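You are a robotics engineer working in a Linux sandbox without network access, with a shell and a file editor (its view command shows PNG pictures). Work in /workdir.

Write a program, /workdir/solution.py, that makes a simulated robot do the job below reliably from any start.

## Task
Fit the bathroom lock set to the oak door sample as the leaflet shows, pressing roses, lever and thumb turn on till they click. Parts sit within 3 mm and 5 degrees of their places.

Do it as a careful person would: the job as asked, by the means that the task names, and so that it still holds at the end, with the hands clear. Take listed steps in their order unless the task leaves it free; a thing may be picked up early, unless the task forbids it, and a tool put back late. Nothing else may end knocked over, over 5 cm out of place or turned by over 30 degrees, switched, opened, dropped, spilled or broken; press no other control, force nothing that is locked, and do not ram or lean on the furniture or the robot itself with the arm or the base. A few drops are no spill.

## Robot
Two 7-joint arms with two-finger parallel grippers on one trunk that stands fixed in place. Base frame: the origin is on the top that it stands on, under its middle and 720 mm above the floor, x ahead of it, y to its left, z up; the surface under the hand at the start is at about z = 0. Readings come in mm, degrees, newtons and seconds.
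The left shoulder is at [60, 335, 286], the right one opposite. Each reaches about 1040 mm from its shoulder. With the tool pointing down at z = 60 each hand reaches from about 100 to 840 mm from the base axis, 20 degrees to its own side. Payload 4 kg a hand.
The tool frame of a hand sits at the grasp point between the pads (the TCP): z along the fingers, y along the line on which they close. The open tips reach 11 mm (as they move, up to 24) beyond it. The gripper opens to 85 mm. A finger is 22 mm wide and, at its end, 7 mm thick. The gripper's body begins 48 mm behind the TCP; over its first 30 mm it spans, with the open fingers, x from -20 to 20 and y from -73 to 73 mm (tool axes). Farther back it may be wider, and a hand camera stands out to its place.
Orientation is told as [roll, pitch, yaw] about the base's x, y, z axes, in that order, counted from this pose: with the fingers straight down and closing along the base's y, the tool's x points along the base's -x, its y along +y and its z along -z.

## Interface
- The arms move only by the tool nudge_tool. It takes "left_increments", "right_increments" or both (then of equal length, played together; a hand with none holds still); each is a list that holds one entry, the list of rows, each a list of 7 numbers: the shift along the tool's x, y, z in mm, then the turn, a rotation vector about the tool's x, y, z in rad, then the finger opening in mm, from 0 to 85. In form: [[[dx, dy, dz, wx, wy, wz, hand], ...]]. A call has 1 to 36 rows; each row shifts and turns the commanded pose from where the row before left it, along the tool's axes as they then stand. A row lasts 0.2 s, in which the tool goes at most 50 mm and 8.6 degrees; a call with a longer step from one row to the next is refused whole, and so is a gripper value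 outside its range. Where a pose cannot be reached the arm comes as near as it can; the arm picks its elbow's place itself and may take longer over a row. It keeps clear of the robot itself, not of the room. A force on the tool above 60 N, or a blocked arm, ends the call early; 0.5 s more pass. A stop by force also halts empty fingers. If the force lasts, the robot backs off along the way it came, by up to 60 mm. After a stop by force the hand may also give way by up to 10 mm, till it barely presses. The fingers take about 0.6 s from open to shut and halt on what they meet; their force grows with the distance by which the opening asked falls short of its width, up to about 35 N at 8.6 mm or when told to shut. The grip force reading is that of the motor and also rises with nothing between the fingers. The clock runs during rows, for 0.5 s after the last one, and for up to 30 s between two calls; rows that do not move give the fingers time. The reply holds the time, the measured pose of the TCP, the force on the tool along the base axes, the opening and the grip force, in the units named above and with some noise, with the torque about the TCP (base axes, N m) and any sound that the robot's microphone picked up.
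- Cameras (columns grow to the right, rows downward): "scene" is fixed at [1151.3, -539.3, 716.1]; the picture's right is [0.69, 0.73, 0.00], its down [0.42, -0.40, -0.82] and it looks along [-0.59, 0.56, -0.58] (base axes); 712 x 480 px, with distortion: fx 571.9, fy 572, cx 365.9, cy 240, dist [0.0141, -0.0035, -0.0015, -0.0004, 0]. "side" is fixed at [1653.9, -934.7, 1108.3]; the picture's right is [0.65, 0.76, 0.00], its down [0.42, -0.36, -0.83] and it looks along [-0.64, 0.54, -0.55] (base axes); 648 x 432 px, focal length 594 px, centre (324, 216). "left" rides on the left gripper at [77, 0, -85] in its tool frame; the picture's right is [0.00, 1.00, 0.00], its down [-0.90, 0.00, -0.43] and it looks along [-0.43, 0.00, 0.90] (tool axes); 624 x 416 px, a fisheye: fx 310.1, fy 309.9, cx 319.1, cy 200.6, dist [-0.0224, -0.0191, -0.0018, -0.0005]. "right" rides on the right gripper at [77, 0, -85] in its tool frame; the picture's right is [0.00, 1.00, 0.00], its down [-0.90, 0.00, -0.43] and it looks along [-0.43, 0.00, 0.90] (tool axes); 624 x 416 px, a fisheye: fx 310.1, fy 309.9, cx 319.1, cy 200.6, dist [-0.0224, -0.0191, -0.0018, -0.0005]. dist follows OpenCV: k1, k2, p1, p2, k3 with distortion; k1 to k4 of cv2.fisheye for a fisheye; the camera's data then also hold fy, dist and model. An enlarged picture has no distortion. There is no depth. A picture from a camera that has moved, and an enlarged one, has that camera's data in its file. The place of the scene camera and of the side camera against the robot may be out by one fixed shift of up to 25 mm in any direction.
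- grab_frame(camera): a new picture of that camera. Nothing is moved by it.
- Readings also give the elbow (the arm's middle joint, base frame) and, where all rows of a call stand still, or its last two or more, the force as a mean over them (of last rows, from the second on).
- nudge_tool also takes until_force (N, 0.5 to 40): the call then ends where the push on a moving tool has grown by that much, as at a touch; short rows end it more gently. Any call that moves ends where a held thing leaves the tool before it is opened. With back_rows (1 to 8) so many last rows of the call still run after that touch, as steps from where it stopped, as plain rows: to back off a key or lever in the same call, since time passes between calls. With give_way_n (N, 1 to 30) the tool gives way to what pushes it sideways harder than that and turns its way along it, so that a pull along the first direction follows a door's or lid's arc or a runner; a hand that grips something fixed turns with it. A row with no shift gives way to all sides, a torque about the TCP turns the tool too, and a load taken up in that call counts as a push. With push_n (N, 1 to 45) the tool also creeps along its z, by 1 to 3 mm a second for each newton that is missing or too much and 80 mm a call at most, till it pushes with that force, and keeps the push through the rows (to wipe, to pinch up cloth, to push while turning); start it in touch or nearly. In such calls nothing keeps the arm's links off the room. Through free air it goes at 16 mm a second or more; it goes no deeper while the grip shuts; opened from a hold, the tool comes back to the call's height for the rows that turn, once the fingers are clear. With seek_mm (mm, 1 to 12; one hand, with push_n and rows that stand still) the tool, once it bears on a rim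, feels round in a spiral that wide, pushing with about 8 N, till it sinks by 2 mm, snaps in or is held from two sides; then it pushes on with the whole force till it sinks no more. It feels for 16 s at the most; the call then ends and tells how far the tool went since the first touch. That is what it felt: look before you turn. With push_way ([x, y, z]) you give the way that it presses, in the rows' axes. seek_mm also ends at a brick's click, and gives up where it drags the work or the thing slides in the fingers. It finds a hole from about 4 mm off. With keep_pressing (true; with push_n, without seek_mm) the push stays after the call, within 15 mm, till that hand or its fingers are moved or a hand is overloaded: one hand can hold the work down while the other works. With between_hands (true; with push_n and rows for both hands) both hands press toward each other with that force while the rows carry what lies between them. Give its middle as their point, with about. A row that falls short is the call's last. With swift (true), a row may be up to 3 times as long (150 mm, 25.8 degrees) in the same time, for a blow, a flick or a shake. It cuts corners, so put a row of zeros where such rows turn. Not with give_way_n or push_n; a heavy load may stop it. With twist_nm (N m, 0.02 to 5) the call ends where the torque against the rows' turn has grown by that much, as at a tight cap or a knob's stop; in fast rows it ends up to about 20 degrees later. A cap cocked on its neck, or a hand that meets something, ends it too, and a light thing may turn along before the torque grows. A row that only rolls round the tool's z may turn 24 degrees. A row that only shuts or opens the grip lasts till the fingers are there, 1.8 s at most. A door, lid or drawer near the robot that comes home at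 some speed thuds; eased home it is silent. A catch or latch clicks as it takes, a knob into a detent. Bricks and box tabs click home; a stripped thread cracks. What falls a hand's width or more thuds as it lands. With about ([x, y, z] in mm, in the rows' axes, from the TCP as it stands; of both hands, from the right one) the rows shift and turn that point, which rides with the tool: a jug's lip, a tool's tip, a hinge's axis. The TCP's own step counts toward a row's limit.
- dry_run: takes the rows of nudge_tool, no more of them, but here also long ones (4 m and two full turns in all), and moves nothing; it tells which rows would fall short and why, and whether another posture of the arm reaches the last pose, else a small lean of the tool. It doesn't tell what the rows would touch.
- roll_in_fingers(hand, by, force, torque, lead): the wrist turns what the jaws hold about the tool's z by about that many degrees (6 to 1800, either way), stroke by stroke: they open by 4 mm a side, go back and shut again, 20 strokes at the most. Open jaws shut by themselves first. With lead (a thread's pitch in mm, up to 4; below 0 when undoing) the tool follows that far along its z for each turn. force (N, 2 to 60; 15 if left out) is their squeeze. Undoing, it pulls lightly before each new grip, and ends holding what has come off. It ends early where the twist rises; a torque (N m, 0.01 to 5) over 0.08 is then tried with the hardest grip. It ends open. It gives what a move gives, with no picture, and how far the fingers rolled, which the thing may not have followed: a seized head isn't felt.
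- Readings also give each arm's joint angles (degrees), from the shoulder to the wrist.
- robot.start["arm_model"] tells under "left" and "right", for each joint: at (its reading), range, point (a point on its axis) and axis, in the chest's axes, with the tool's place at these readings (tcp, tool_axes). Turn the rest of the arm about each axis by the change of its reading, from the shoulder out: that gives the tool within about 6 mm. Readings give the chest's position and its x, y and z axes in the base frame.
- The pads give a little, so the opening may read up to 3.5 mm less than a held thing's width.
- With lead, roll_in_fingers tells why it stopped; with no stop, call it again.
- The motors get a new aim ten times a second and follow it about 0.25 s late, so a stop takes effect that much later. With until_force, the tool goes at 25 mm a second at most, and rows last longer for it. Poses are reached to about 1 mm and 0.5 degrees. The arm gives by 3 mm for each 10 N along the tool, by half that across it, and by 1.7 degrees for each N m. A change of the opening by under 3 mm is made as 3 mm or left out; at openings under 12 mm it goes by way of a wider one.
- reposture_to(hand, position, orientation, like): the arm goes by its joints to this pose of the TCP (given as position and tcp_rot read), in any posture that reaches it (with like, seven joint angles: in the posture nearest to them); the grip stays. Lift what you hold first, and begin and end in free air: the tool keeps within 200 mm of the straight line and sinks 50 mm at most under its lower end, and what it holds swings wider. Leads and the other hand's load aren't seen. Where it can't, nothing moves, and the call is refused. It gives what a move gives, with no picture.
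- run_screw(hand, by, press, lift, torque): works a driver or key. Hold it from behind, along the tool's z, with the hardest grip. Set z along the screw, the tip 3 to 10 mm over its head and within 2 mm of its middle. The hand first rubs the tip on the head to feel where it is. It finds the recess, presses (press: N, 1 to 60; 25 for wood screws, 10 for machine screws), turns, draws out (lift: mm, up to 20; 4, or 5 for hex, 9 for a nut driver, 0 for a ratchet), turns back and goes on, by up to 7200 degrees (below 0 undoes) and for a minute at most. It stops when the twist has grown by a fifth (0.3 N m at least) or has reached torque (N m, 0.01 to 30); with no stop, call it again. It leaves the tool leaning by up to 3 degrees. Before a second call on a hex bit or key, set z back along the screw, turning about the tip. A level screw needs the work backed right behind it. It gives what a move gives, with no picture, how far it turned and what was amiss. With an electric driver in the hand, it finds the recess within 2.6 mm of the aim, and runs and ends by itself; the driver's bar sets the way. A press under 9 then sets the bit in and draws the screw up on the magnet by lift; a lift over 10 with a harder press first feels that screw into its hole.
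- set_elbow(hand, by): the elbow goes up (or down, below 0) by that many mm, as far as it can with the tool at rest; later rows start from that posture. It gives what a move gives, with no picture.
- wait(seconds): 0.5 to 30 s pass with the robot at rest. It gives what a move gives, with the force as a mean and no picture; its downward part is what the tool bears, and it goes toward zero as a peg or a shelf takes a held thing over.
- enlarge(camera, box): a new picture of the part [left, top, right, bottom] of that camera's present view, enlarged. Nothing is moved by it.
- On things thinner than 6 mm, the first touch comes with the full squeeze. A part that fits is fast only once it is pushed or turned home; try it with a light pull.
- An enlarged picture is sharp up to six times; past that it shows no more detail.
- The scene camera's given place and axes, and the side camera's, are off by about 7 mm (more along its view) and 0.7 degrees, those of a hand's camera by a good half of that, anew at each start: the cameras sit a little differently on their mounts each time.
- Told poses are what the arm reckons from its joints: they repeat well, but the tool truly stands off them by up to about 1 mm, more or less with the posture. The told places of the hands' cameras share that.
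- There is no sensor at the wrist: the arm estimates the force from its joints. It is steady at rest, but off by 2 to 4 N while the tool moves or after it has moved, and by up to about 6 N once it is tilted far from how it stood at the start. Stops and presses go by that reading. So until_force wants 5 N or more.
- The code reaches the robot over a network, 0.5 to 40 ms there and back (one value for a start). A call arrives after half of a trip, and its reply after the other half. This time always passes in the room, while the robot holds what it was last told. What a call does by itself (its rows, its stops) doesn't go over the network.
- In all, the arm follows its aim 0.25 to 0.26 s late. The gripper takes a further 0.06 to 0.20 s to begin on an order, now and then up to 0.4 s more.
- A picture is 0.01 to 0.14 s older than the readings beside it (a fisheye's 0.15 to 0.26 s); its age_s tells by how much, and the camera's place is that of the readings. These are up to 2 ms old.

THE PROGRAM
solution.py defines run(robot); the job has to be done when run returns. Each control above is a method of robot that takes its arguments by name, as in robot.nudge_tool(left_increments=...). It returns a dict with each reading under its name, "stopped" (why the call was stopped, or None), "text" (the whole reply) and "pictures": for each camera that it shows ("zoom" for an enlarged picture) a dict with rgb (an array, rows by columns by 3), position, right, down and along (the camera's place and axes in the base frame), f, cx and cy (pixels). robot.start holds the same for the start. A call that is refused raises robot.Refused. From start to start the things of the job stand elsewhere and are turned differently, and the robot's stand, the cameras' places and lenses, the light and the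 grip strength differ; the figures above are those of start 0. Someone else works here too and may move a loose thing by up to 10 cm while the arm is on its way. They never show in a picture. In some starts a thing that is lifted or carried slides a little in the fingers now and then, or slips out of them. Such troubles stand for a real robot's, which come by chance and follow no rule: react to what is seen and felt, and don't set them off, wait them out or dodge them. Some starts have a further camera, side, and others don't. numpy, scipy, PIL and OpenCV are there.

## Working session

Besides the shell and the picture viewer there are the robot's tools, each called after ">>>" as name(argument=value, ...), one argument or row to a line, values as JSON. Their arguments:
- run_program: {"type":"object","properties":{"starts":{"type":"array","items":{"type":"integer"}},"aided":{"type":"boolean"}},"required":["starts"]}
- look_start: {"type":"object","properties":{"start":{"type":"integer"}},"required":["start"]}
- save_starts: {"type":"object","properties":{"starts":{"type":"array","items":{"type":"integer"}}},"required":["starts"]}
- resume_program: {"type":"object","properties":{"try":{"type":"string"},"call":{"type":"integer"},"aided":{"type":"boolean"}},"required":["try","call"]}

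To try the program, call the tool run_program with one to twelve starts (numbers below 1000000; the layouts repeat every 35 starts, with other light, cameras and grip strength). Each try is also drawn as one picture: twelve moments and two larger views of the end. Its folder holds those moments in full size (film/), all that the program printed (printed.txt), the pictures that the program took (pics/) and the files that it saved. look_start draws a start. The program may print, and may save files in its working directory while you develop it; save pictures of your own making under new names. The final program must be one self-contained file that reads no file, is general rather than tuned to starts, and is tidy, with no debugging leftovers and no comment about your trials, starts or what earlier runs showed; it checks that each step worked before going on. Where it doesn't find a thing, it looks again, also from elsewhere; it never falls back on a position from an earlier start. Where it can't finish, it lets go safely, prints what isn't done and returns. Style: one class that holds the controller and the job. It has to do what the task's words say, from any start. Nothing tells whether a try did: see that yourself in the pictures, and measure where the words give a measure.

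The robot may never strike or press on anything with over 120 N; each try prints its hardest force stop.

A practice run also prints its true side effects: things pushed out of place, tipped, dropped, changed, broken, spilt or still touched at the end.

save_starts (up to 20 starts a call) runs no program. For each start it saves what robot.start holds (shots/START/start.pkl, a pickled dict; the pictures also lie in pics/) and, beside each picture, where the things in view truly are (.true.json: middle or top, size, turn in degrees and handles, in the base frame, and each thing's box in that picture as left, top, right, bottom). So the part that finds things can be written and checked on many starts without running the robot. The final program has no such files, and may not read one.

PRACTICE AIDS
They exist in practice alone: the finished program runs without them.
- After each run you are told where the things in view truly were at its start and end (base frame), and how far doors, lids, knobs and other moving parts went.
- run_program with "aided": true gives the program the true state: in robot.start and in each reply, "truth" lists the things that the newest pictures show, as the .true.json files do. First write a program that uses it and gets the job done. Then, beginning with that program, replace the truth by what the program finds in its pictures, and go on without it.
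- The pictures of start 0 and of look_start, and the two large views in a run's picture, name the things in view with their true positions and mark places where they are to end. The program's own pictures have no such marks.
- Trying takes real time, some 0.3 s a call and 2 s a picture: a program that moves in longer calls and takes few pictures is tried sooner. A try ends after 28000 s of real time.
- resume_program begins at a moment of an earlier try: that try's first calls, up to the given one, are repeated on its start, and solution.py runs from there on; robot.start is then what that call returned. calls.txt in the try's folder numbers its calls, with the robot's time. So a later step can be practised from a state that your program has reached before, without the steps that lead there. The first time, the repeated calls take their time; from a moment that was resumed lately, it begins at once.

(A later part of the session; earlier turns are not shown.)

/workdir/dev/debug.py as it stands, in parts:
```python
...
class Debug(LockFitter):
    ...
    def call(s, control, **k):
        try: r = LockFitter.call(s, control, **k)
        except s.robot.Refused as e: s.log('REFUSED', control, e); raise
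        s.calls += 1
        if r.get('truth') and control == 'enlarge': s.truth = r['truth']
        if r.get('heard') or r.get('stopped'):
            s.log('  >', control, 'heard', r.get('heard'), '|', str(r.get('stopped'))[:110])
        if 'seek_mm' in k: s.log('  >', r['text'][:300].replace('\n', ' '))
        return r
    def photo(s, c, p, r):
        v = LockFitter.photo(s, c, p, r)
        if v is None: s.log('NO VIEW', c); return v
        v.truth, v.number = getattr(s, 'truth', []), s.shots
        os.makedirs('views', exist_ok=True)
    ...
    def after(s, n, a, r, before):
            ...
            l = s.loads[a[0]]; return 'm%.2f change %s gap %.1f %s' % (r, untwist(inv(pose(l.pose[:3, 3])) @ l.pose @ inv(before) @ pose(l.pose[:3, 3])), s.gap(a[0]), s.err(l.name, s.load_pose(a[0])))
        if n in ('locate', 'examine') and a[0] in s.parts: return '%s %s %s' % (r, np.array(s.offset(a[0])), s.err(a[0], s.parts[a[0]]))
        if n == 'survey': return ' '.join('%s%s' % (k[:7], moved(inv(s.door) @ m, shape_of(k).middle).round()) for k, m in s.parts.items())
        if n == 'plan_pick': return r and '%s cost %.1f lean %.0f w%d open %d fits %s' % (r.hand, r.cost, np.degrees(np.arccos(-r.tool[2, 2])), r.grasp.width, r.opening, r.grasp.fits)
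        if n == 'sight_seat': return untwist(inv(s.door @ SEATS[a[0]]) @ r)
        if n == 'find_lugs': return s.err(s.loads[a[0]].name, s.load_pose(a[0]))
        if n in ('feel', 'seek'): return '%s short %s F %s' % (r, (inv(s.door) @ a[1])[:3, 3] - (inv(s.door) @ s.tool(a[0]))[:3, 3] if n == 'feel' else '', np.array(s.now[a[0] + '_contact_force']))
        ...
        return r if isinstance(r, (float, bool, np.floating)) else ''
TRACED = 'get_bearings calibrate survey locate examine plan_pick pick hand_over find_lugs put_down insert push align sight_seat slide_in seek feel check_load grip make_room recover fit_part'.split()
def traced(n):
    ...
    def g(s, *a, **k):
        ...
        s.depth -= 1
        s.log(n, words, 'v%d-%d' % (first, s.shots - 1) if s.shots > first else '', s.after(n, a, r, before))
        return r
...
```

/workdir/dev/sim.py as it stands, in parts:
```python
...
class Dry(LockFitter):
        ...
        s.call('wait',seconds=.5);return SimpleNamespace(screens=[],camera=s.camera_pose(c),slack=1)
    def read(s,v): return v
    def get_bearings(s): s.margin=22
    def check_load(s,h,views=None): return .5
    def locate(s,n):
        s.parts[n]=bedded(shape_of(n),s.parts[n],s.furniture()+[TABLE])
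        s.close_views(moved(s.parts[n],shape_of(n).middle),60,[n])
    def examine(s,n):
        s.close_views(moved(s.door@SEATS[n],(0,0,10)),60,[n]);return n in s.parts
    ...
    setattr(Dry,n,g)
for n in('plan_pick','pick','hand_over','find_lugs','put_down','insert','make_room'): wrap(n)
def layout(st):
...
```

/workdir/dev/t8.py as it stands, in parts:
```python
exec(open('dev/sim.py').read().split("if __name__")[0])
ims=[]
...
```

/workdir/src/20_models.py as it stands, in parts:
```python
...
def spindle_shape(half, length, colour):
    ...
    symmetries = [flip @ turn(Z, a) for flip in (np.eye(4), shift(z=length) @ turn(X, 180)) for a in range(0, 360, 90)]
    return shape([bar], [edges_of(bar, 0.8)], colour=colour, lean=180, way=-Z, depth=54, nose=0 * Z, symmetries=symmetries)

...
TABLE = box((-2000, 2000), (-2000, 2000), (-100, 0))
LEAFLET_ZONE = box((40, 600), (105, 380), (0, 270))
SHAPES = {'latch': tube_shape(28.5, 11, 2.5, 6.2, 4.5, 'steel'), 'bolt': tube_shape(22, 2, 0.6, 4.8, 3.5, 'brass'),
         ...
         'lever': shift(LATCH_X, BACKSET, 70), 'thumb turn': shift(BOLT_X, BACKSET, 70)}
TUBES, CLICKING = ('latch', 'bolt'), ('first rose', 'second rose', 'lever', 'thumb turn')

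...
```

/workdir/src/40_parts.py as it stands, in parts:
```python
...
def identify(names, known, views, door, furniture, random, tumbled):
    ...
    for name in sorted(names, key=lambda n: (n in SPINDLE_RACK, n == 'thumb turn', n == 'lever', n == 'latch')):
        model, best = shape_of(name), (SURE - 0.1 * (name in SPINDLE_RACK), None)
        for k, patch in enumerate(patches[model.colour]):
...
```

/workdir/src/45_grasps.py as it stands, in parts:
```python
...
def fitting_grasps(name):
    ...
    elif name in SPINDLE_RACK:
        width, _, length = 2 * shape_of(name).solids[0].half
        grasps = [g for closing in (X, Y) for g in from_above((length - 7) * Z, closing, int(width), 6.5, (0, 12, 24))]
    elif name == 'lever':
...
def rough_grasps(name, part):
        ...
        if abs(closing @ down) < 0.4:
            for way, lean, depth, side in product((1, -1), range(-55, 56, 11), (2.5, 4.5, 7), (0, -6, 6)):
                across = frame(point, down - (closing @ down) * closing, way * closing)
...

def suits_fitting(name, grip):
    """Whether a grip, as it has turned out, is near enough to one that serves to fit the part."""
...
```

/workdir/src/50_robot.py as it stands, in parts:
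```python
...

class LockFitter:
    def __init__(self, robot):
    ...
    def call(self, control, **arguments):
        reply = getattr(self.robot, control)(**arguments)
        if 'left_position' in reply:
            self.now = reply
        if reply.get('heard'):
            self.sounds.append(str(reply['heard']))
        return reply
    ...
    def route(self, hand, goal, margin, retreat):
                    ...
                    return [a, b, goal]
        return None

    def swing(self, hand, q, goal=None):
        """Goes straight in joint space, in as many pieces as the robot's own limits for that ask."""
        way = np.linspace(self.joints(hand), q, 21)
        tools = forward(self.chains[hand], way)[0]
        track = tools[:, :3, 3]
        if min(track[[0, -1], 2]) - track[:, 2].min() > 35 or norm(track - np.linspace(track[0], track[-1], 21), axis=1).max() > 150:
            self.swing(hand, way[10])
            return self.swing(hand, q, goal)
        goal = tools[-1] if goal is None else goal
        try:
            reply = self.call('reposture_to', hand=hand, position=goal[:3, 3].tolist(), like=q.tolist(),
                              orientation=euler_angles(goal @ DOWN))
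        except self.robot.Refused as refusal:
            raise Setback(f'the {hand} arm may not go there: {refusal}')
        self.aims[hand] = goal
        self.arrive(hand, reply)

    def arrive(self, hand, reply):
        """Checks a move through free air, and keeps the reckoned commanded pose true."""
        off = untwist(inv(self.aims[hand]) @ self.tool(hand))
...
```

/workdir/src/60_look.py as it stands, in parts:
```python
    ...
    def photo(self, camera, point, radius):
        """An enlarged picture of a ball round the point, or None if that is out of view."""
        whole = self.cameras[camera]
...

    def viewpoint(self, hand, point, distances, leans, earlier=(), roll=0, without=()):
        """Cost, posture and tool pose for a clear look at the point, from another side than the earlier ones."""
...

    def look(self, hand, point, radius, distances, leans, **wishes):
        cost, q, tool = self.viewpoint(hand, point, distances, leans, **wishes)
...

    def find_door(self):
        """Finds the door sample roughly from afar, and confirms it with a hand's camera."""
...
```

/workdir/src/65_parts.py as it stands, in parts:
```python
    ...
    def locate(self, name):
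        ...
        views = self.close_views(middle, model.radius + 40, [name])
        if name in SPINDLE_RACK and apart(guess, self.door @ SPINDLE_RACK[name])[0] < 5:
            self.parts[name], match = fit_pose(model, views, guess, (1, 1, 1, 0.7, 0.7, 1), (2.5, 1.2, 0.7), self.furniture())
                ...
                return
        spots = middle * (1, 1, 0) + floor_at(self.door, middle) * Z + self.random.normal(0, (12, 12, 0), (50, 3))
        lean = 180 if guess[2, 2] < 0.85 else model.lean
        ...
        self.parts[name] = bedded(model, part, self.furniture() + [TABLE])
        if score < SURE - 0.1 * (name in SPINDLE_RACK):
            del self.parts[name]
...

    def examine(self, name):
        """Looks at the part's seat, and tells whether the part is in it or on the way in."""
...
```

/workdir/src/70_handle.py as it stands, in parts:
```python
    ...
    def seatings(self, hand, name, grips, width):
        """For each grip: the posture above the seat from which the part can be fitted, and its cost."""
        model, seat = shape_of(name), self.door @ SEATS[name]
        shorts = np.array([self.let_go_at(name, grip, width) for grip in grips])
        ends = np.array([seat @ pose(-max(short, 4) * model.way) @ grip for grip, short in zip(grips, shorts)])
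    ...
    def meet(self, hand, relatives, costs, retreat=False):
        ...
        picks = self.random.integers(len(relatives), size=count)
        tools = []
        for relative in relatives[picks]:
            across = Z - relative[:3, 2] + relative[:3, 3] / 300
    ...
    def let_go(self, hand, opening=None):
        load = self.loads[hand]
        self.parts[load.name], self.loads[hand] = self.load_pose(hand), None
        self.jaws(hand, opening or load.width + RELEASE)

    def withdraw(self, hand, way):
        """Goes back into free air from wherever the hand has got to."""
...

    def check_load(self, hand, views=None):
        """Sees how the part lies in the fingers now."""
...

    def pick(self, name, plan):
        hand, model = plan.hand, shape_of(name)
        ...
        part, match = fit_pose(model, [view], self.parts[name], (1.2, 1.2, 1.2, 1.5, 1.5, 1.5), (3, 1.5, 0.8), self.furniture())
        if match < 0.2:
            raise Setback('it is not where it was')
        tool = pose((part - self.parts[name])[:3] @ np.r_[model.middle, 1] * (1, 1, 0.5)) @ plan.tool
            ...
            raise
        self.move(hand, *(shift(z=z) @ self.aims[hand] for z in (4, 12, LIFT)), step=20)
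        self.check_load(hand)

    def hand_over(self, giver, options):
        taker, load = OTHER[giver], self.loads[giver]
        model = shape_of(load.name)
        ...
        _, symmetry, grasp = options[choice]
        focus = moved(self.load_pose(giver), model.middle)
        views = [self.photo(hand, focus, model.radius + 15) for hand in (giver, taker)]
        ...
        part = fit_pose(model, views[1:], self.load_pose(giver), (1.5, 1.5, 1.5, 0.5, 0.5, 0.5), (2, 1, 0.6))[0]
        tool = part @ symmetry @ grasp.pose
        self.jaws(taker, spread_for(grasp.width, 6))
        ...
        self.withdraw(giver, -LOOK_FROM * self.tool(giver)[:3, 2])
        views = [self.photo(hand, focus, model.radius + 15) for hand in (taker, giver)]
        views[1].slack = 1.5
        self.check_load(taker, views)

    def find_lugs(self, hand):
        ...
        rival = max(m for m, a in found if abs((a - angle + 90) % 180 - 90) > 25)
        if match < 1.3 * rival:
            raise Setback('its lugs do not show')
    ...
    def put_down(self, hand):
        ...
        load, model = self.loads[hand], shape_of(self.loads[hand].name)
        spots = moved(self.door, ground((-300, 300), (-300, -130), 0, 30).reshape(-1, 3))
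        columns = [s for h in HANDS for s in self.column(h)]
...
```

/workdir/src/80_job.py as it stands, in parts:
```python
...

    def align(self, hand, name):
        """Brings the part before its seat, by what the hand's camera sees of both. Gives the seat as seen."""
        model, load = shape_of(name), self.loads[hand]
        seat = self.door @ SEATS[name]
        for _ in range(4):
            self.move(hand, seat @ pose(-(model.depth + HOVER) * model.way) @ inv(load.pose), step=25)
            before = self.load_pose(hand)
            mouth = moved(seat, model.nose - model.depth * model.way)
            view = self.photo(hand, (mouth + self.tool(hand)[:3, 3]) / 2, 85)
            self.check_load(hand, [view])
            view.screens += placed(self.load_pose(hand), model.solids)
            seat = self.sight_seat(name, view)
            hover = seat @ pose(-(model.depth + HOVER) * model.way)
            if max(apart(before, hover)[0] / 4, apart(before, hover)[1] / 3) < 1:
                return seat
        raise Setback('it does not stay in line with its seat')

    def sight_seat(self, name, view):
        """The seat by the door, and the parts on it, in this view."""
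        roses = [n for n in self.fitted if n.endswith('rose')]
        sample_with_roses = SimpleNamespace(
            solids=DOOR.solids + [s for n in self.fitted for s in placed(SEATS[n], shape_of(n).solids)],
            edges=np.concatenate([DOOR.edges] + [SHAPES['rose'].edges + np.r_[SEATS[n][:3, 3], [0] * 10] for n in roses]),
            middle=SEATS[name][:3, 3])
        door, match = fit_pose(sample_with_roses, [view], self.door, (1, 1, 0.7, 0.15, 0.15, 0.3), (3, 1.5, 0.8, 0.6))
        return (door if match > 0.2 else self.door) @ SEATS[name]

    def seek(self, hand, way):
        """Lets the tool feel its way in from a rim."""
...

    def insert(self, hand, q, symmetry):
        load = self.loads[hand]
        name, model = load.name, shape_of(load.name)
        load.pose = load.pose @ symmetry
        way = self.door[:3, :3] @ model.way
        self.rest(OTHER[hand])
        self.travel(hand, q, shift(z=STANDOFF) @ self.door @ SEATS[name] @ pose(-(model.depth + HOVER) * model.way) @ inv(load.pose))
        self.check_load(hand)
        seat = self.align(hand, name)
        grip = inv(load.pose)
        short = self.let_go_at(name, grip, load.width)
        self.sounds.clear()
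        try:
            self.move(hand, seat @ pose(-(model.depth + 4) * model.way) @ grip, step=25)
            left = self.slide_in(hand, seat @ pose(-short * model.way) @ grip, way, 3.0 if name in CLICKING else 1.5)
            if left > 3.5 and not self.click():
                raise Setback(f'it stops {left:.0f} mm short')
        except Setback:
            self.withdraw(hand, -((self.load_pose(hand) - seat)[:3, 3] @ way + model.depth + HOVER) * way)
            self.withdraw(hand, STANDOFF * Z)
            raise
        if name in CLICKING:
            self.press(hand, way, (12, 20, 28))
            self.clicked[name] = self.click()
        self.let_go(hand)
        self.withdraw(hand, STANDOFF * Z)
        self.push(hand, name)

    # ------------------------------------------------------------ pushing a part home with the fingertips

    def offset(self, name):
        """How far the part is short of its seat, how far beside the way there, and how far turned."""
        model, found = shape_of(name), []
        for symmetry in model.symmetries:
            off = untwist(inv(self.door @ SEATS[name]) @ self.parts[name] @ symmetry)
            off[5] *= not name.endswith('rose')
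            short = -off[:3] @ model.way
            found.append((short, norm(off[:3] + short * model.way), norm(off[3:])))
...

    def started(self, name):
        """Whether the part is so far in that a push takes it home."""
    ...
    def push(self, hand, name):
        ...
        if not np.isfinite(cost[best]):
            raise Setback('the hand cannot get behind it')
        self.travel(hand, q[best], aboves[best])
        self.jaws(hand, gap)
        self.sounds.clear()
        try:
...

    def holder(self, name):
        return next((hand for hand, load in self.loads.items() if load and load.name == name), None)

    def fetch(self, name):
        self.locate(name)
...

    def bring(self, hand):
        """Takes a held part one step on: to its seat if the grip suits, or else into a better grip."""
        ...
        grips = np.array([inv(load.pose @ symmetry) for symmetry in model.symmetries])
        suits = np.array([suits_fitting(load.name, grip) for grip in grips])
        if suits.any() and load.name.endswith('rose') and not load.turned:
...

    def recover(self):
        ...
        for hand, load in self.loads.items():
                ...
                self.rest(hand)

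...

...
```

View /workdir/v/a.png

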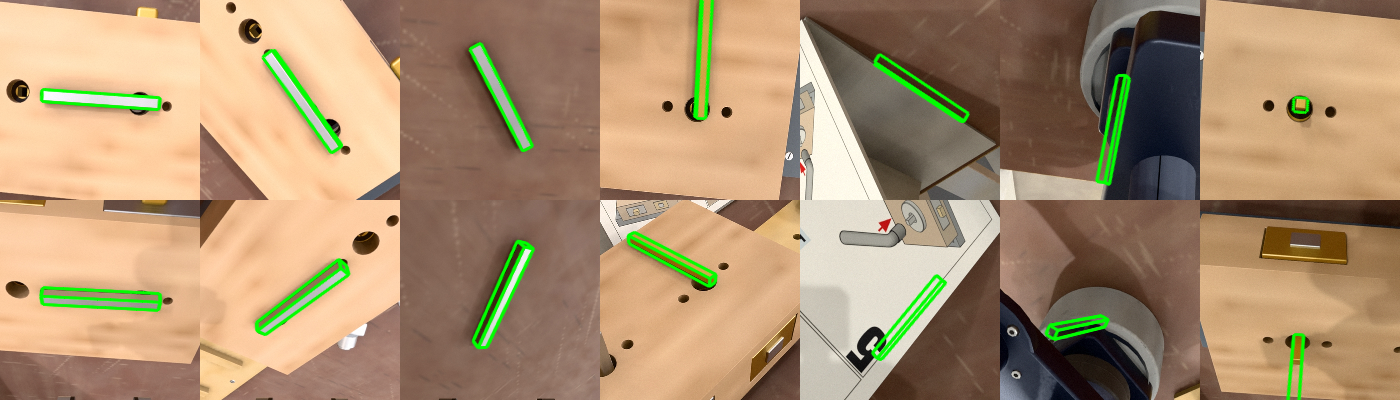

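```bash
cd /workdir; cat > /tmp/e.py <<'EOF'
exec(open('dev/sub.py').read())
sub('src/20_models.py',"TUBES, CLICKING = ('latch', 'bolt'), ('first rose', 'second rose', 'lever', 'thumb turn')",
"""TUBES = ('latch', 'bolt')
CLICKING = {'first rose': 'thick spindle', 'second rose': 'thin spindle', 'lever': 'thick spindle', 'thumb turn': 'thin spindle'}""")
sub('src/20_models.py',"depth=54, nose=0 * Z, symmetries=symmetries)","depth=54, nose=0 * Z, symmetries=symmetries, length=length)")
sub('src/40_parts.py',"(SURE - 0.1 * (name in SPINDLE_RACK), None)","(SURE, None)")
f='src/45_grasps.py'
cut(f,'def suits_fitting',None,'''def suits_fitting(name, grip, width):
    """Whether the part can be put in and pressed home from this grip."""
    off_axis = norm(moved(grip, tip_reach(width) * Z)[:2])
    return width == fitting_grasps(name)[0].width and grip[2, 2] < -0.85 and (name in TUBES or off_axis < 16)
''')
sub(f,"""        width, _, length = 2 * shape_of(name).solids[0].half
        grasps""","""        width, _, length = 2 * shape_of(name).solids[0].half
        grasps""")
sub(f,"(2.5, 4.5, 7), (0, -6, 6)):","(min(2.5, width / 4), 4.5, 7), (0, -6, 6)):")

f='src/50_robot.py'
sub(f,"""        reply = getattr(self.robot, control)(**arguments)
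""","""        try:
            reply = getattr(self.robot, control)(**arguments)
        except self.robot.Refused as refusal:
            raise Refusal(f'{control} was refused: {refusal}')
""")
sub(f,'''class LockFitter:''','''class Refusal(Setback):
    """The robot would not do as asked, and has not moved."""


class LockFitter:''')
cut(f,"    def swing(","    def arrive(",'''    def swing(self, hand, q, goal=None):
        """Goes straight in joint space, in as many pieces as the robot's own limits for that ask."""
        way = np.linspace(self.joints(hand), q, 21)
        tools = forward(self.chains[hand], way)[0]
        track, goal = tools[:, :3, 3], tools[-1] if goal is None else goal
        if min(track[[0, -1], 2]) - track[:, 2].min() < 35 and norm(track - np.linspace(track[0], track[-1], 21), axis=1).max() < 150:
            try:
                reply = self.call('reposture_to', hand=hand, position=goal[:3, 3].tolist(), like=q.tolist(),
                                  orientation=euler_angles(goal @ DOWN))
            except Refusal:
                if np.abs(way[-1] - way[0]).max() < 15:
                    return self.move(hand, tools[10], goal)
            else:
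                self.aims[hand] = goal
                return self.arrive(hand, reply)
        self.swing(hand, way[10])
        self.swing(hand, q, goal)

''')

f='src/60_look.py'
cut(f,"    def viewpoint(","    def look(",'''    def viewpoint(self, hand, point, distances, leans, earlier=(), roll=0, without=(), along=None, keep_clear=()):
        """Cost, posture and tool pose for a clear look at the point: from another side than the earlier
        views, with the wrist rolled against theirs, and along a given line, as far as these are asked for."""
        sights = [moved(turn(Z, a + 7 * lean) @ turn(Y, lean), -Z) for lean in leans for a in range(0, 360, 45 if lean else 360)]
        eyes = np.array([point - d * s for s in sights for d in distances])
        ring = point + 22 * np.array([X, -X, Y, -Y, 0.3 * Z])
        other = self.arm_solids(OTHER[hand]) + list(keep_clear)
        blockers = self.furniture() + self.things(*without) + self.arm_solids(OTHER[hand], bare=True)
        ring = ring[distance(blockers, ring) > 1]
        blind = np.array([hidden(blockers, ring, eye).sum() for eye in eyes], float)
        for view in earlier:
            blind += 6 * ramp(unit(point - eyes) @ unit(point - view.camera[:3, 3]), np.cos(0.7), np.cos(0.35))
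        if along is not None:
            blind += 6 * (1 - np.abs(unit(point - eyes) @ along))
        to_tool = inv(self.mounts[hand] @ self.fixes[hand] @ turn(X, 11 if along is None else -3))
        tools = np.array([frame(eye, point - eye, X + 0.1 * Y) @ turn(Z, a) @ to_tool for eye in eyes for a in range(0, 360, 45)])
        cost = np.repeat(blind, 8)
        for view in earlier:
            seen = tools @ self.mounts[hand]
            cost += roll * np.clip(seen[:, :3, 0] @ view.camera[:3, 0], 0.3, 1)
        usable = np.flatnonzero(self.hand_room(hand, tools, other) > self.margin)
        if not len(usable):
            return np.inf, None, None
        q, effort = self.postures(hand, tools[usable], other)
        best = (effort + cost[usable]).argmin()
        return effort[best] + cost[usable[best]], q[best], tools[usable[best]]

''')
cut(f,"    def look(","    def find_door(",'''    def face(self, hand, point, distances, leans, **wishes):
        cost, q, tool = self.viewpoint(hand, point, distances, leans, **wishes)
        if not np.isfinite(cost):
            raise Setback(f'the {hand} hand finds no place to look from')
        self.travel(hand, q, tool)

    def look(self, hand, point, radius, distances, leans, **wishes):
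        self.face(hand, point, distances, leans, **wishes)
        return self.photo(hand, point, radius)

''')
sub(f,'''round the point, or None if that is out of view."""''','''round the point."""''')
sub(f,"""            return None
        half""","""            raise Setback(f'the {camera} camera does not face that way')
        half""")

f='src/65_parts.py'
cut(f,"        if name in SPINDLE_RACK and apart(","        spots = middle",'''        if name in SPINDLE_RACK and abs(guess[2, 2]) > 0.97:
            self.parts[name], match = fit_pose(model, views, guess, (1, 1, 1, 0.7, 0.7, 1), (2.5, 1.2, 0.7), self.furniture())
            if match > 0.2:
                return
''')
sub(f,"if score < SURE - 0.1 * (name in SPINDLE_RACK):","if score < SURE + 0.08 * (name in SPINDLE_RACK):")
cut(f,"    def examine(",None,'''    def fixed_solids(self):
        return self.furniture() + [s for n in self.fitted for s in placed(self.parts[n], shape_of(n).solids)]

    def anchored(self, view, point):
        """The view with its camera shifted so that the door sample, near the point, is where it is known to be."""
        rims = [SHAPES['rose'].edges + np.r_[SEATS[n][:3, 3], [0] * 10] for n in self.fitted if n.endswith('rose')]
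        solids = DOOR.solids + [s for n in self.fitted for s in placed(SEATS[n], shape_of(n).solids)]
        sample_piece = SimpleNamespace(solids=solids, edges=np.concatenate([DOOR.edges] + rims), middle=moved(inv(self.door), point))
        loads = [s for h, load in self.loads.items() if load for s in placed(self.load_pose(h), shape_of(load.name).solids)]
        view.slack = 0.1
        door, match = fit_pose(sample_piece, [view], self.door, (1, 1, 1, 0.15, 0.15, 0.15), (3, 1.5, 0.8, 0.6), loads)
        if match > 0.25:
            view.camera = self.door @ inv(door) @ view.camera
        view.slack = 0.2 if match > 0.25 else 1.0
        return view

    def examine(self, name):
        """Looks at the part's seat, and tells whether the part is in it or on the way in."""
        model, seat = shape_of(name), self.door @ SEATS[name]
        point = moved(seat, -6 * Y if name in TUBES else model.middle * (0, 0.4, 0))
        point[2] = point[2] if name in TUBES else ROSE_TOP + 8
        views = self.close_views(point, 85, [name], min(HANDS, key=lambda h: norm(self.tool(h)[:3, 3] - point)))
        views = [self.anchored(view, point) for view in views]
        guesses = [seat @ pose(-short * model.way) for short in np.arange(0, min(model.depth, 50), 4)]
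        part, match = max((fit_pose(model, views, guess, (2, 2, 2, 2, 2, 3), (2.5, 1.2, 0.7), self.fixed_solids())
                           for guess in guesses + [self.parts.get(name, seat)]), key=lambda entry: entry[1])
        self.seen = match
        if match < 0.27:
            self.parts.pop(name, None)
            return False
        self.parts[name] = part
        return True
''')

f='src/70_handle.py'
cut(f,"    def check_load(","    def pick(",'''    def check_load(self, hand, views):
        """Sees from two sides how the part lies in the fingers now; it may have slid or swung between the pads."""
        load, model = self.loads[hand], shape_of(self.loads[hand].name)
        if not self.holds(hand, load.width):
            raise Setback('it has slipped in the fingers')
        tool, pads, screens = self.tool(hand), shift(z=tip_reach(load.width) - 6), self.fixed_solids()

        def fitted_from(start, reaches):
            x, match = fit(model, views, lambda x, v: inv(v.camera) @ tool @ pads @ twist(x) @ inv(pads) @ start,
                           (3, 1.5, 3, 3, 5, 3), reaches, screens)
            return match, pads @ twist(x) @ inv(pads) @ start

        slips = [pads @ shift(x, 0, z) @ turn(Y, swing) @ inv(pads) @ load.pose
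                 for x, z, swing in product((0, -8, 8), (0, 7), (0, -12, 12, -26, 26))]
        rough = sorted((fitted_from(start, (4, 2)) for start in slips[1:]), key=lambda found: -found[0])
        match, unmoved = fitted_from(load.pose, (3, 1.5, 0.8, 0.6))
        match, load.pose = max([(match + 0.03, unmoved)] + [fitted_from(start, (1.5, 0.8, 0.6)) for _, start in rough[:3]],
                               key=lambda found: found[0])
        if match < 0.2:
            raise Setback('it does not show in the fingers')
        return match

    def two_views(self, hand):
        """The held part as the cameras of both hands see it."""
        model = shape_of(self.loads[hand].name)
        views = [self.photo(h, moved(self.load_pose(hand), model.middle), model.radius + 20) for h in (hand, OTHER[hand])]
        views[1].slack = 1.5
        return views

''')
sub(f,"""        self.move(hand, *(shift(z=z) @ self.aims[hand] for z in (4, 12, LIFT)), step=20)
        self.check_load(hand)
""","""        self.move(hand, *(shift(z=z) @ self.aims[hand] for z in (4, 12, LIFT)), step=20)
""")
sub(f,"        if match < 0.2:\n            raise Setback('it is not where it was')","        self.seen = match\n        if match < 0.2:\n            raise Setback('it is not where it was')")
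cut(f,"        focus = moved(self.load_pose(giver)","        tool = part @ symmetry",'''        views = self.two_views(giver)
        self.check_load(giver, views)
        views[0].slack, views[1].slack = 1.5, 0.2
        part = fit_pose(model, views, self.load_pose(giver), (1.5, 1.5, 1.5, 0.5, 0.5, 0.5), (2, 1, 0.6))[0]
''')
sub(f,"""        views = [self.photo(hand, focus, model.radius + 15) for hand in (taker, giver)]
        views[1].slack = 1.5
        self.check_load(taker, views)
""","")
sub(f,"""        self.check_load(hand)
        view = self.photo(other, self.load_pose(hand)[:3, 3], 40)
        part = fit_pose(rose, [view], self.load_pose(hand), (2.5, 2.5, 2.5, 1.5, 1.5, 0.01))[0]
""","""        views = self.two_views(hand)
        self.check_load(hand, views)
        view = views[1]
        part = fit_pose(rose, [view], self.load_pose(hand), (2, 2, 2, 1, 1, 0.01))[0]
""")
sub(f,"        if match < 1.3 * rival:","        self.seen = match / rival\n        if match < 1.3 * rival:")
cut(f,"        spots = moved(self.door, ground((-300","        tools = []\n        for spot",'''        spots = moved(self.door, ground((-450, 500), (-300, 250), 0, 40).reshape(-1, 3))
        columns = [s for h in HANDS for s in self.column(h)]
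        room = distance(self.furniture() + self.things() + columns + placed(self.door, [APRON]), spots + 10 * Z) - model.radius
        spots = spots[np.argsort(norm(spots - (400, 0, 0), axis=1) - 10 * np.minimum(room, 55))[:12]]
''')
sub('src/20_models.py',"LEAFLET_ZONE =","APRON = box((-60, 55), (-70, 0), (0, 50))\nLEAFLET_ZONE =")

f='src/80_job.py'
cut(f,"    def align(","    def seek(",'''    def align(self, hand, name):
        """Brings the part before its seat, by what both hands' cameras see of it and of the door. Gives the last views."""
        model, load, seat = shape_of(name), self.loads[hand], self.door @ SEATS[name]
        hover, mouth = seat @ pose(-(model.depth + HOVER) * model.way), moved(seat, model.nose - model.depth * model.way)
        focus = (mouth + moved(hover, model.middle)) / 2
        path = [s for m in (hover, seat) for s in placed(m @ inv(load.pose), fingers(spread_for(load.width, 6)) + PALM)]
        self.face(OTHER[hand], focus, (250, 300), (45, 57, 68), along=self.tool(hand)[:3, 1], keep_clear=path)
        for _ in range(5):
            middle = (mouth + 2 * moved(self.load_pose(hand), model.middle)) / 3
            views = [self.anchored(self.photo(h, middle, 100), mouth) for h in (hand, OTHER[hand])]
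            self.check_load(hand, views)
            if not suits_fitting(name, inv(load.pose), load.width):
                raise Setback('it has shifted in the fingers')
            off, turned = apart(self.load_pose(hand), hover)
            self.move(hand, hover @ inv(load.pose), step=25)
            if off < 4 and turned < 3:
                return views
        raise Setback('it does not stay in line with its seat')

    def spindle_top(self, name, views, screens):
        """Where the top of a seated spindle is; it has some play."""
        model, seat = shape_of(name), self.door @ SEATS[name]
        screens = screens + self.furniture() + self.things(name)
        spindle, match = fit_pose(model, views, seat, (0.5, 0.5, 0.3, 1.5, 1.5, 3), (2.5, 1.2, 0.7), screens)
        return moved(spindle if match > 0.2 else seat, model.length * Z)

''')
cut(f,"    def insert(","    # ------------------------------------------------------------ pushing",'''    def insert(self, hand, q, symmetry):
        load = self.loads[hand]
        name, model, seat = load.name, shape_of(load.name), self.door @ SEATS[load.name]
        load.pose = load.pose @ symmetry
        way = self.door[:3, :3] @ model.way
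        self.rest(OTHER[hand])
        self.travel(hand, q, shift(z=STANDOFF) @ seat @ pose(-(model.depth + HOVER) * model.way) @ inv(load.pose))
        views = self.align(hand, name)
        grip = inv(load.pose)
        self.sounds.clear()
        try:
            if name in CLICKING:
                top = self.spindle_top(CLICKING[name], views, placed(self.load_pose(hand), model.solids))
                threaded = pose(top - 5 * Z, seat[:3, :3]) @ grip
                self.move(hand, shift(z=9) @ threaded, step=25)
                if self.slide_in(hand, threaded, way, 1.5) > 2.5:
                    raise Setback('it does not go over its spindle')
                self.feel(hand, pose(((threaded - seat @ grip)[:3, 3] @ way + 1.5) * way) @ seat @ grip, TOUCH)
            else:
                self.move(hand, seat @ pose(-(model.depth + 4) * model.way) @ grip, step=25)
            goal = seat @ pose(-self.let_go_at(name, grip, load.width) * model.way) @ grip
            left = self.slide_in(hand, goal, way, 3.0 if name in CLICKING else 1.5)
            if left > 3.5 and not self.click():
                raise Setback(f'it stops {left:.0f} mm short')
        except Setback:
            self.withdraw(hand, -((self.load_pose(hand) - seat)[:3, 3] @ way + model.depth + HOVER) * way)
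            self.withdraw(hand, STANDOFF * Z)
            raise
        if name in CLICKING:
            self.press(hand, way, (12, 20, 28))
            self.clicked[name] = self.click()
        self.let_go(hand)
        self.withdraw(hand, STANDOFF * Z)
        if name in TUBES:
            self.push(hand, name)

''')
cut(f,"    def started(","        model, seat = shape_of(name), self.door @ SEATS[name]\n        way, short",'''    def at_seat(self, name):
        short, beside, turned = self.offset(name)
        return -8 < short < shape_of(name).depth and beside < 8 and turned < 20

    def started(self, name):
        """Whether the part is so far in that a push takes it home."""
        short, beside, turned = self.offset(name)
        return name not in SPINDLE_RACK and short < (48 if name in TUBES else 4) and beside < 4.5 and turned < 12

    def seated(self, name):
        short, beside, turned = self.offset(name)
        return abs(short) < 1.6 and beside < 2.6 and turned < (8 if name in SPINDLE_RACK else 4.5) and (
            name not in CLICKING or self.clicked.get(name, False))

    def push(self, hand, name):
''')
sub(f,"""            raise Setback('the hand cannot get behind it')
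""","""            raise Setback('the hand cannot get behind it')
        if np.abs(q[best] - self.joints(hand)).max() > 30:
            self.rest(OTHER[hand])
""")
cut(f,"    def fetch(","    def bring(",'''    def take(self, name):
        plan = self.plan_pick(name)
        if plan:
            return self.pick(name, plan)
        point = moved(self.parts[name], shape_of(name).middle)
        others = {n: distance(placed(m, shape_of(n).solids), point) for n, m in self.parts.items() if n not in (name, *self.fitted)}
        if min(others.values(), default=np.inf) > 90:
            raise Setback('the fingers cannot get at it')
        self.clear_away(min(others, key=others.get))

    def in_the_way(self, name):
        """A loose part that lies where this one has to pass, if there is one."""
        model, seat, grasp = shape_of(name), self.door @ SEATS[name], fitting_grasps(name)[0]
        points = np.r_[model.points, moved(grasp.pose, hand_skin(grasp.width + 12))]
        swept = np.concatenate([moved(seat @ pose(-short * model.way), points) for short in np.arange(0, model.depth + HOVER + 5, 12)])
        return next((n for n, m in self.parts.items() if n not in (name, *self.fitted)
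                     and clearance(placed(m, shape_of(n).solids), swept, 10).min() < 2.5), None)

    def clear_away(self, name):
        self.locate(name)
        plan = self.plan_pick(name, to_fit=False)
        if plan is None:
            raise Setback(f'the {name} is in the way')
        self.pick(name, plan)
        self.put_down(plan.hand)

''')
sub(f,"suits_fitting(load.name, grip) for","suits_fitting(load.name, grip, load.width) for")
sub(f,"""        load = self.loads[hand]
        model = shape_of(load.name)
        grips""","""        load = self.loads[hand]
        model = shape_of(load.name)
        if not self.holds(hand, load.width):
            raise Setback('it has slipped in the fingers')
        grips""")
cut(f,"    def recover(","    def work(",'''    def recover(self):
        """After a setback: forgets what has left the fingers, and takes empty hands out of the way."""
        for hand, load in self.loads.items():
            if load and self.gap(hand) < 2:
                self.loads[hand] = None
                self.parts.pop(load.name, None)
        for hand in HANDS:
            with suppress(Setback):
                if not self.loads[hand]:
                    self.rest(hand)
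                elif not self.holds(hand, self.loads[hand].width):
                    self.put_down(hand)

    def advance(self, name):
        """Does the next thing that the part needs, and tells whether it is fitted."""
        hand = next((hand for hand in HANDS if self.loads[hand]), None)
        if hand:
            (self.bring if self.loads[hand].name == name else self.put_down)(hand)
        elif blocker := self.in_the_way(name):
            self.clear_away(blocker)
        elif name in self.parts and not self.at_seat(name):
            self.locate(name)
            self.take(name)
        elif not self.examine(name):
            self.survey()
            if name not in self.parts:
                raise Setback('it is nowhere to be seen')
        elif self.seated(name):
            return True
        elif self.started(name):
            self.push(self.nearest_hand(self.parts[name][:3, 3]), name)
        else:
            self.take(name)
        return False

    def fit_part(self, name):
        setbacks = 0
        for _ in range(30):
            try:
                if self.advance(name):
                    return self.fitted.append(name)
            except Setback as setback:
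                print(f'{name}: {setback}')
                self.recover()
                setbacks += 1
                if setbacks == 8:
                    break
        raise Setback(f'The {name} could not be fitted.')

''')
cut(f,"    def holder(","    def take(","")

f='dev/sim.py'
sub(f,"'insert','make_room'","'insert','clear_away'")
sub(f,"    def read(s,v): return v\n","    def read(s,v): return v\n    def anchored(s,v,p): return v\n    def face(s,h,p,d,l,**k):\n        if 'along' in k:\n            c,q,t=s.viewpoint(h,p,d,l,**k);e=unit(p-(t@s.mounts[h])[:3,3]) if q is not None else 0*Z;LOG.append('w%.1f/%.1f'%(c,abs(e@k['along'])))\n        LockFitter.face(s,h,p,d,l,**k)\n")
f='dev/debug.py'
sub(f,"except s.robot.Refused as e: s.log('REFUSED', control, e); raise","except Refusal as e: s.log('REFUSED', e, *([k['hand'], s.joints(k['hand']), np.array(k['like']), s.joints(OTHER[k['hand']])] if 'like' in k else [])); raise")
sub(f,"        if 'seek_mm' in k: s.log('  >', r['text'][:300].replace('\\n', ' '))\n","")
sub(f,"""        if r.get('heard') or r.get('stopped'):
            s.log('  >', control, 'heard', r.get('heard'), '|', str(r.get('stopped'))[:110])""","""        if r.get('heard') or (r.get('stopped') and 'as much as was asked' not in r['stopped']):
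            s.log('  >', control, r.get('heard') or '', '|', str(r.get('stopped')).split(';')[0][-70:])""")
sub(f,"        if v is None: s.log('NO VIEW', c); return v\n","")
sub(f,"return '%s %s %s' % (r, np.array(s.offset(a[0])), s.err(a[0], s.parts[a[0]]))","return '%s %s %s' % ('m%.2f' % s.seen if r else '', np.array(s.offset(a[0])) if r else '', s.err(a[0], s.parts[a[0]]))\n        if n in ('examine', 'pick'): return '%s m%.2f' % (r, s.seen)")
sub(f,"        if n == 'sight_seat': return untwist(inv(s.door @ SEATS[a[0]]) @ r)\n","        if n == 'spindle_top': return moved(inv(s.door @ SEATS[a[0]]), r)\n")
sub(f,"if n == 'find_lugs': return s.err(","if n == 'find_lugs': return 'ratio %.2f ' % s.seen + s.err(")
sub(f,"align sight_seat slide_in seek feel check_load grip make_room recover fit_part","align spindle_top slide_in seek feel check_load grip clear_away fit_part")
sub(f,"        s.log(n, words, 'v%d","        if n == 'feel' and not r: return r\n        s.log(n, words, 'v%d")
EOF
python3 /tmp/e.py && export OMP_NUM_THREADS=1 OPENBLAS_NUM_THREADS=1 && { (timeout 550 python3 dev/sim.py 2 3 8 > /tmp/o1 2>&1 &) ; timeout 550 python3 dev/sim.py 22 0 26 > /tmp/o2 2>&1; sleep 10; cat /tmp/o1 /tmp/o2 | grep -v "is fitted" | sed 's/c[0-9.]*\/[0-9.]* lean[0-9]* [0-9]s//g'; }
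```

```text
2 T=531 cpu=35 | latch: l  w1.5/0.8 | bolt: l  w1.5/0.8 | thick s: r  w1.4/0.8 | thin sp: r  w1.4/0.8 | first r: r  w1.4/0.8 | second : l  w0.9/0.9 | lever: l  hand_over[20,1s] w1.5/0.8 | thumb t: r  hand_over[18,1s] w1.2/0.9
3 T=530 cpu=30 | latch: l  w1.4/0.9 | bolt: r  w1.4/0.8 | thick s: r  w2.1/0.9 | thin sp: r  w1.8/0.9 | first r: r  w2.8/0.7 | second : l  w1.1/0.9 | lever: l  hand_over[17,0s] w1.5/0.8 | thumb t: l  hand_over[20,0s] w1.6/0.8
8 T=560 cpu=33 | latch: l  w1.8/0.8 | bolt: l  w1.5/0.8 | thick s: r  w1.5/0.8 | thin sp: r  w1.4/0.8 | first r: r  w1.6/0.9 | second : r  w2.1/0.7 | lever: l  put_down[8,0s] | lever: r  hand_over[20,0s] w1.4/0.9 | thumb t: l  hand_over[18,0s] w1.9/0.8
22 T=578 cpu=39 | latch: r  hand_over[21,0s] w1.1/0.9 | bolt: l  w1.1/0.9 | thick s: r  w2.5/0.7 | thin sp: r  w1.8/0.8 | first r: l  w1.0/0.9 | second : l  w1.2/0.9 | lever: r  hand_over[18,0s] w1.3/0.9 | thumb t: r  hand_over[26,1s] w1.1/0.9
0 T=557 cpu=30 | latch: l  w1.5/0.9 | bolt: l  w1.6/0.8 | thick s: r  w1.8/0.8 | thin sp: r  w1.9/0.8 | first r: r  w1.6/0.8 | second : l  w1.5/0.9 | lever: l  hand_over[18,0s] w1.5/0.8 | thumb t: r  hand_over[17,0s] w1.3/0.9
26 T=591 cpu=32 | latch: r  w1.5/0.8 | bolt: l  hand_over[24,0s] w1.4/0.8 | thick s: r  w1.5/0.8 | thin sp: l  w1.1/0.9 | first r: r  w1.5/0.9 | second : l  w1.5/0.9 | lever: r  hand_over[21,0s] w1.3/0.9 | thumb t: r  hand_over[18,0s] w1.3/0.9
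```

```bash
cd /workdir; ./build.sh dev/debug.py
```

```text
(no output)
```

>>> run_program(
  starts=[0,12,14,1,5,7],
  aided=true,
)

```text
start 0: the program ran to its end; ended at 779 s after 390 calls; force stops 0; side effects: none; picture: runs/022_start0/film.png
truly, at the start (base frame, mm): tubular latch middle [304.0, -29.0, 11.0], turned 103.0 degrees; thick spindle middle [105.0, 115.0, 46.0], turned 0.0 degrees; tubular bolt middle [168.0, -47.0, 10.0], turned 21.0 degrees; thin spindle middle [105.0, 50.0, 42.0], turned 0.0 degrees; door rose middle [780.0, -72.0, 9.0], turned 76.0 degrees; door rose middle [635.0, 165.0, 10.0], turned -174.0 degrees; lever handle middle [724.0, 96.0, 24.0], turned 8.0 degrees; thumb turn middle [488.0, -36.0, 10.0], turned 153.0 degrees
truly, at the end (base frame, mm): tubular latch middle [385.0, 81.0, 44.0], turned 0.0 degrees; thick spindle middle [498.0, -170.0, 40.0], turned -139.0 degrees; tubular bolt middle [470.0, 86.0, 44.0], turned 0.0 degrees; thin spindle middle [105.0, 50.0, 42.0], turned 0.0 degrees; door rose middle [780.0, -72.0, 9.0], turned 76.0 degrees; door rose middle [635.0, 165.0, 10.0], turned -174.0 degrees; lever handle middle [724.0, 96.0, 24.0], turned 8.0 degrees; thumb turn middle [488.0, -36.0, 10.0], turned 153.0 degrees; step ladder middle [430.0, 650.0, 175.0], turned 90.0 degrees
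thick spindle: it does not stay in line with its seat
thick spindle: it does not stay in line with its seat
thick spindle: it stops 24 mm short
thick spindle: it stops 19 mm short
thick spindle: it stops 11 mm short
thick spindle: it stops 11 mm short
thick spindle: it stops 5 mm short
thick spindle: it stops 6 mm short
The thick spindle could not be fitted.
Not fitted: thick spindle, thin spindle, first rose, second rose, lever, thumb turn

start 12: the program ran to its end; ended at 1231 s after 681 calls; force stops 0; side effects: none; picture: runs/022_start12/film.png
truly, at the start (base frame, mm): tubular latch middle [326.0, -121.0, 11.0], turned 23.0 degrees; thick spindle middle [155.0, 115.0, 46.0], turned 0.0 degrees; tubular bolt middle [487.0, -43.0, 10.0], turned -155.0 degrees; thin spindle middle [155.0, 50.0, 42.0], turned 0.0 degrees; door rose middle [789.0, -28.0, 9.0], turned 120.0 degrees; door rose middle [579.0, -22.0, 9.0], turned 108.0 degrees; lever handle middle [688.0, 116.0, 24.0], turned -160.0 degrees; thumb turn middle [417.0, -5.0, 10.0], turned 30.0 degrees; step ladder middle [480.0, 650.0, 175.0], turned 90.0 degrees; lock set leaflet middle [828.0, 301.0, 133.0], turned 0.0 degrees
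truly, at the end (base frame, mm): tubular latch middle [435.0, 81.0, 44.0], turned 0.0 degrees; thick spindle middle [435.0, 107.0, 52.0], turned -90.0 degrees; tubular bolt middle [520.0, 86.0, 44.0], turned 0.0 degrees; thin spindle middle [520.0, 107.0, 48.0], turned 91.0 degrees; door rose middle [435.0, 107.0, 66.0], turned 0.0 degrees; door rose middle [520.0, 107.0, 66.0], turned -180.0 degrees; lever handle middle [434.0, 159.0, 95.0], turned 1.0 degrees; thumb turn middle [520.0, 107.0, 87.0], turned -178.0 degrees; step ladder middle [480.0, 650.0, 175.0], turned 90.0 degrees
thick spindle: it is not where it was
thin spindle: it stops 50 mm short
thin spindle: it stops 49 mm short
thin spindle: it is no longer where it was
first rose: the right hand did not arrive: stopped (right hand): the held thing left the tool; the commanded pose is now the measured one
The lock set is fitted.

start 14: the program ran to its end; ended at 489 s after 248 calls; force stops 0; side effects: none; picture: runs/022_start14/film.png
truly, at the start (base frame, mm): tubular latch middle [385.0, -119.0, 11.0], turned -85.0 degrees; thick spindle middle [155.0, 115.0, 46.0], turned 0.0 degrees; tubular bolt middle [65.0, 139.0, 10.0], turned -28.0 degrees; thin spindle middle [155.0, 50.0, 42.0], turned 0.0 degrees; door rose middle [507.0, -26.0, 9.0], turned 46.0 degrees; door rose middle [474.0, 207.0, 9.0], turned 12.0 degrees; lever handle middle [754.0, 130.0, 24.0], turned 100.0 degrees; thumb turn middle [727.0, -36.0, 10.0], turned -132.0 degrees; step ladder middle [480.0, 650.0, 175.0], turned 90.0 degrees; lock set leaflet middle [748.0, 305.0, 133.0], turned -1.0 degrees
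truly, at the end (base frame, mm): tubular latch middle [435.0, 81.0, 44.0], turned 0.0 degrees; thick spindle middle [237.0, 117.0, 10.0], turned -103.0 degrees; tubular bolt middle [520.0, 86.0, 44.0], turned 0.0 degrees; thin spindle middle [155.0, 50.0, 42.0], turned 0.0 degrees; door rose middle [507.0, -26.0, 9.0], turned 46.0 degrees; door rose middle [474.0, 207.0, 9.0], turned 12.0 degrees; lever handle middle [754.0, 130.0, 24.0], turned 100.0 degrees; thumb turn middle [727.0, -36.0, 10.0], turned -132.0 degrees; step ladder middle [480.0, 650.0, 175.0], turned 90.0 degrees
thick spindle: the right hand did not arrive: stopped in row 7 (right hand): the held thing left the tool; the commanded pose is now the measured one
thick spindle: the fingers cannot get at it
thick spindle: the fingers cannot get at it
thick spindle: the fingers cannot get at it
thick spindle: the fingers cannot get at it
thick spindle: the fingers cannot get at it
thick spindle: the fingers cannot get at it
thick spindle: the fingers cannot get at it
The thick spindle could not be fitted.
Not fitted: thick spindle, thin spindle, first rose, second rose, lever, thumb turn

start 1: the program ran to its end; ended at 671 s after 362 calls; force stops 0; side effects: none; picture: runs/022_start1/film.png
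truly, at the start (base frame, mm): tubular latch middle [417.0, -88.0, 11.0], turned 147.0 degrees; thick spindle middle [155.0, 115.0, 46.0], turned 0.0 degrees; tubular bolt middle [225.0, -121.0, 10.0], turned -108.0 degrees; thin spindle middle [155.0, 50.0, 42.0], turned 0.0 degrees; door rose middle [540.0, -60.0, 9.0], turned 18.0 degrees; door rose middle [675.0, 120.0, 14.0], turned 0.0 degrees; lever handle middle [803.0, -2.0, 23.0], turned -89.0 degrees; thumb turn middle [683.0, -42.0, 10.0], turned -45.0 degrees; lock set leaflet middle [793.0, 280.0, 133.0], turned -4.0 degrees
truly, at the end (base frame, mm): tubular latch middle [435.0, 72.0, 44.0], turned 0.0 degrees; thick spindle middle [498.0, -143.0, 4.0], turned -135.0 degrees; tubular bolt middle [520.0, 86.0, 44.0], turned 0.0 degrees; thin spindle middle [155.0, 50.0, 42.0], turned 0.0 degrees; door rose middle [540.0, -60.0, 9.0], turned 18.0 degrees; door rose middle [675.0, 120.0, 14.0], turned 0.0 degrees; lever handle middle [803.0, -2.0, 23.0], turned -89.0 degrees; thumb turn middle [683.0, -42.0, 10.0], turned -45.0 degrees; step ladder middle [480.0, 650.0, 175.0], turned 90.0 degrees
thick spindle: it stops 39 mm short
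thick spindle: it stops 39 mm short
thick spindle: it does not stay in line with its seat
thick spindle: it stops 29 mm short
thick spindle: it stops 22 mm short
thick spindle: it stops 20 mm short
thick spindle: it stops 19 mm short
thick spindle: it stops 18 mm short
The thick spindle could not be fitted.
Not fitted: thick spindle, thin spindle, first rose, second rose, lever, thumb turn

start 5: the program ran to its end; ended at 1016 s after 558 calls; force stops 0; side effects: none; picture: runs/022_start5/film.png
truly, at the start (base frame, mm): tubular latch middle [404.0, 269.0, 11.0], turned 110.0 degrees; thick spindle middle [315.0, 445.0, 46.0], turned -90.0 degrees; tubular bolt middle [372.0, 391.0, 13.0], turned -107.0 degrees; thin spindle middle [250.0, 445.0, 42.0], turned -90.0 degrees; door rose middle [267.0, -272.0, 9.0], turned 56.0 degrees; door rose middle [102.0, 72.0, 9.0], turned 45.0 degrees; lever handle middle [233.0, 155.0, 12.0], turned 5.0 degrees; thumb turn middle [405.0, 2.0, 10.0], turned 35.0 degrees; lock set leaflet middle [503.0, -256.0, 133.0], turned -88.0 degrees
truly, at the end (base frame, mm): tubular latch middle [281.0, 165.0, 44.0], turned -91.0 degrees; thick spindle middle [307.0, 165.0, 52.0], turned 179.0 degrees; tubular bolt middle [286.0, 80.0, 44.0], turned -90.0 degrees; thin spindle middle [307.0, 80.0, 48.0], turned -94.0 degrees; door rose middle [307.0, 80.0, 66.0], turned -90.0 degrees; door rose middle [307.0, 165.0, 66.0], turned 91.0 degrees; lever handle middle [359.0, 164.0, 95.0], turned -91.0 degrees; thumb turn middle [307.0, 80.0, 87.0], turned 91.0 degrees; lock set leaflet middle [503.0, -256.0, 133.0], turned -88.0 degrees
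lever: it is no longer where it was
thumb turn: the fingers cannot get at it
The lock set is fitted.

start 7: the program ran to its end; ended at 2114 s after 1168 calls; force stops 0; side effects: none; picture: runs/022_start7/film.png
truly, at the start (base frame, mm): tubular latch middle [303.0, 62.0, 22.0], turned 105.0 degrees; thick spindle middle [155.0, 115.0, 46.0], turned 0.0 degrees; tubular bolt middle [167.0, 171.0, 13.0], turned -82.0 degrees; thin spindle middle [155.0, 50.0, 42.0], turned 0.0 degrees; door rose middle [494.0, -12.0, 9.0], turned -103.0 degrees; door rose middle [423.0, -117.0, 9.0], turned -140.0 degrees; lever handle middle [849.0, 142.0, 17.0], turned 59.0 degrees; thumb turn middle [689.0, -66.0, 10.0], turned -87.0 degrees; step ladder middle [480.0, 650.0, 175.0], turned 90.0 degrees; lock set leaflet middle [850.0, 314.0, 133.0], turned 0.0 degrees
truly, at the end (base frame, mm): tubular latch middle [435.0, 81.0, 44.0], turned 0.0 degrees; thick spindle middle [435.0, 107.0, 52.0], turned -90.0 degrees; tubular bolt middle [520.0, 82.0, 44.0], turned -180.0 degrees; thin spindle middle [520.0, 103.0, 58.0], turned 94.0 degrees; door rose middle [520.0, 107.0, 66.0], turned 179.0 degrees; door rose middle [435.0, 107.0, 66.0], turned -180.0 degrees; lever handle middle [435.0, 159.0, 95.0], turned 0.0 degrees; thumb turn middle [689.0, -66.0, 10.0], turned -87.0 degrees; step ladder middle [480.0, 650.0, 175.0], turned 90.0 degrees
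thick spindle: it is not where it was
thick spindle: it is no longer where it was
thin spindle: it does not stay in line with its seat
thin spindle: it stops 40 mm short
thin spindle: it stops 27 mm short
thin spindle: it is no longer where it was
thin spindle: it is not where it was
lever: neither hand can get a look at it
lever: it is no longer where it was
lever: it is nowhere to be seen
lever: it is nowhere to be seen
lever: the fingers did not get it
lever: it stops 5 mm short
lever: it is nowhere to be seen
lever: it is no longer where it was
The lever could not be fitted.
Not fitted: lever, thumb turn
```

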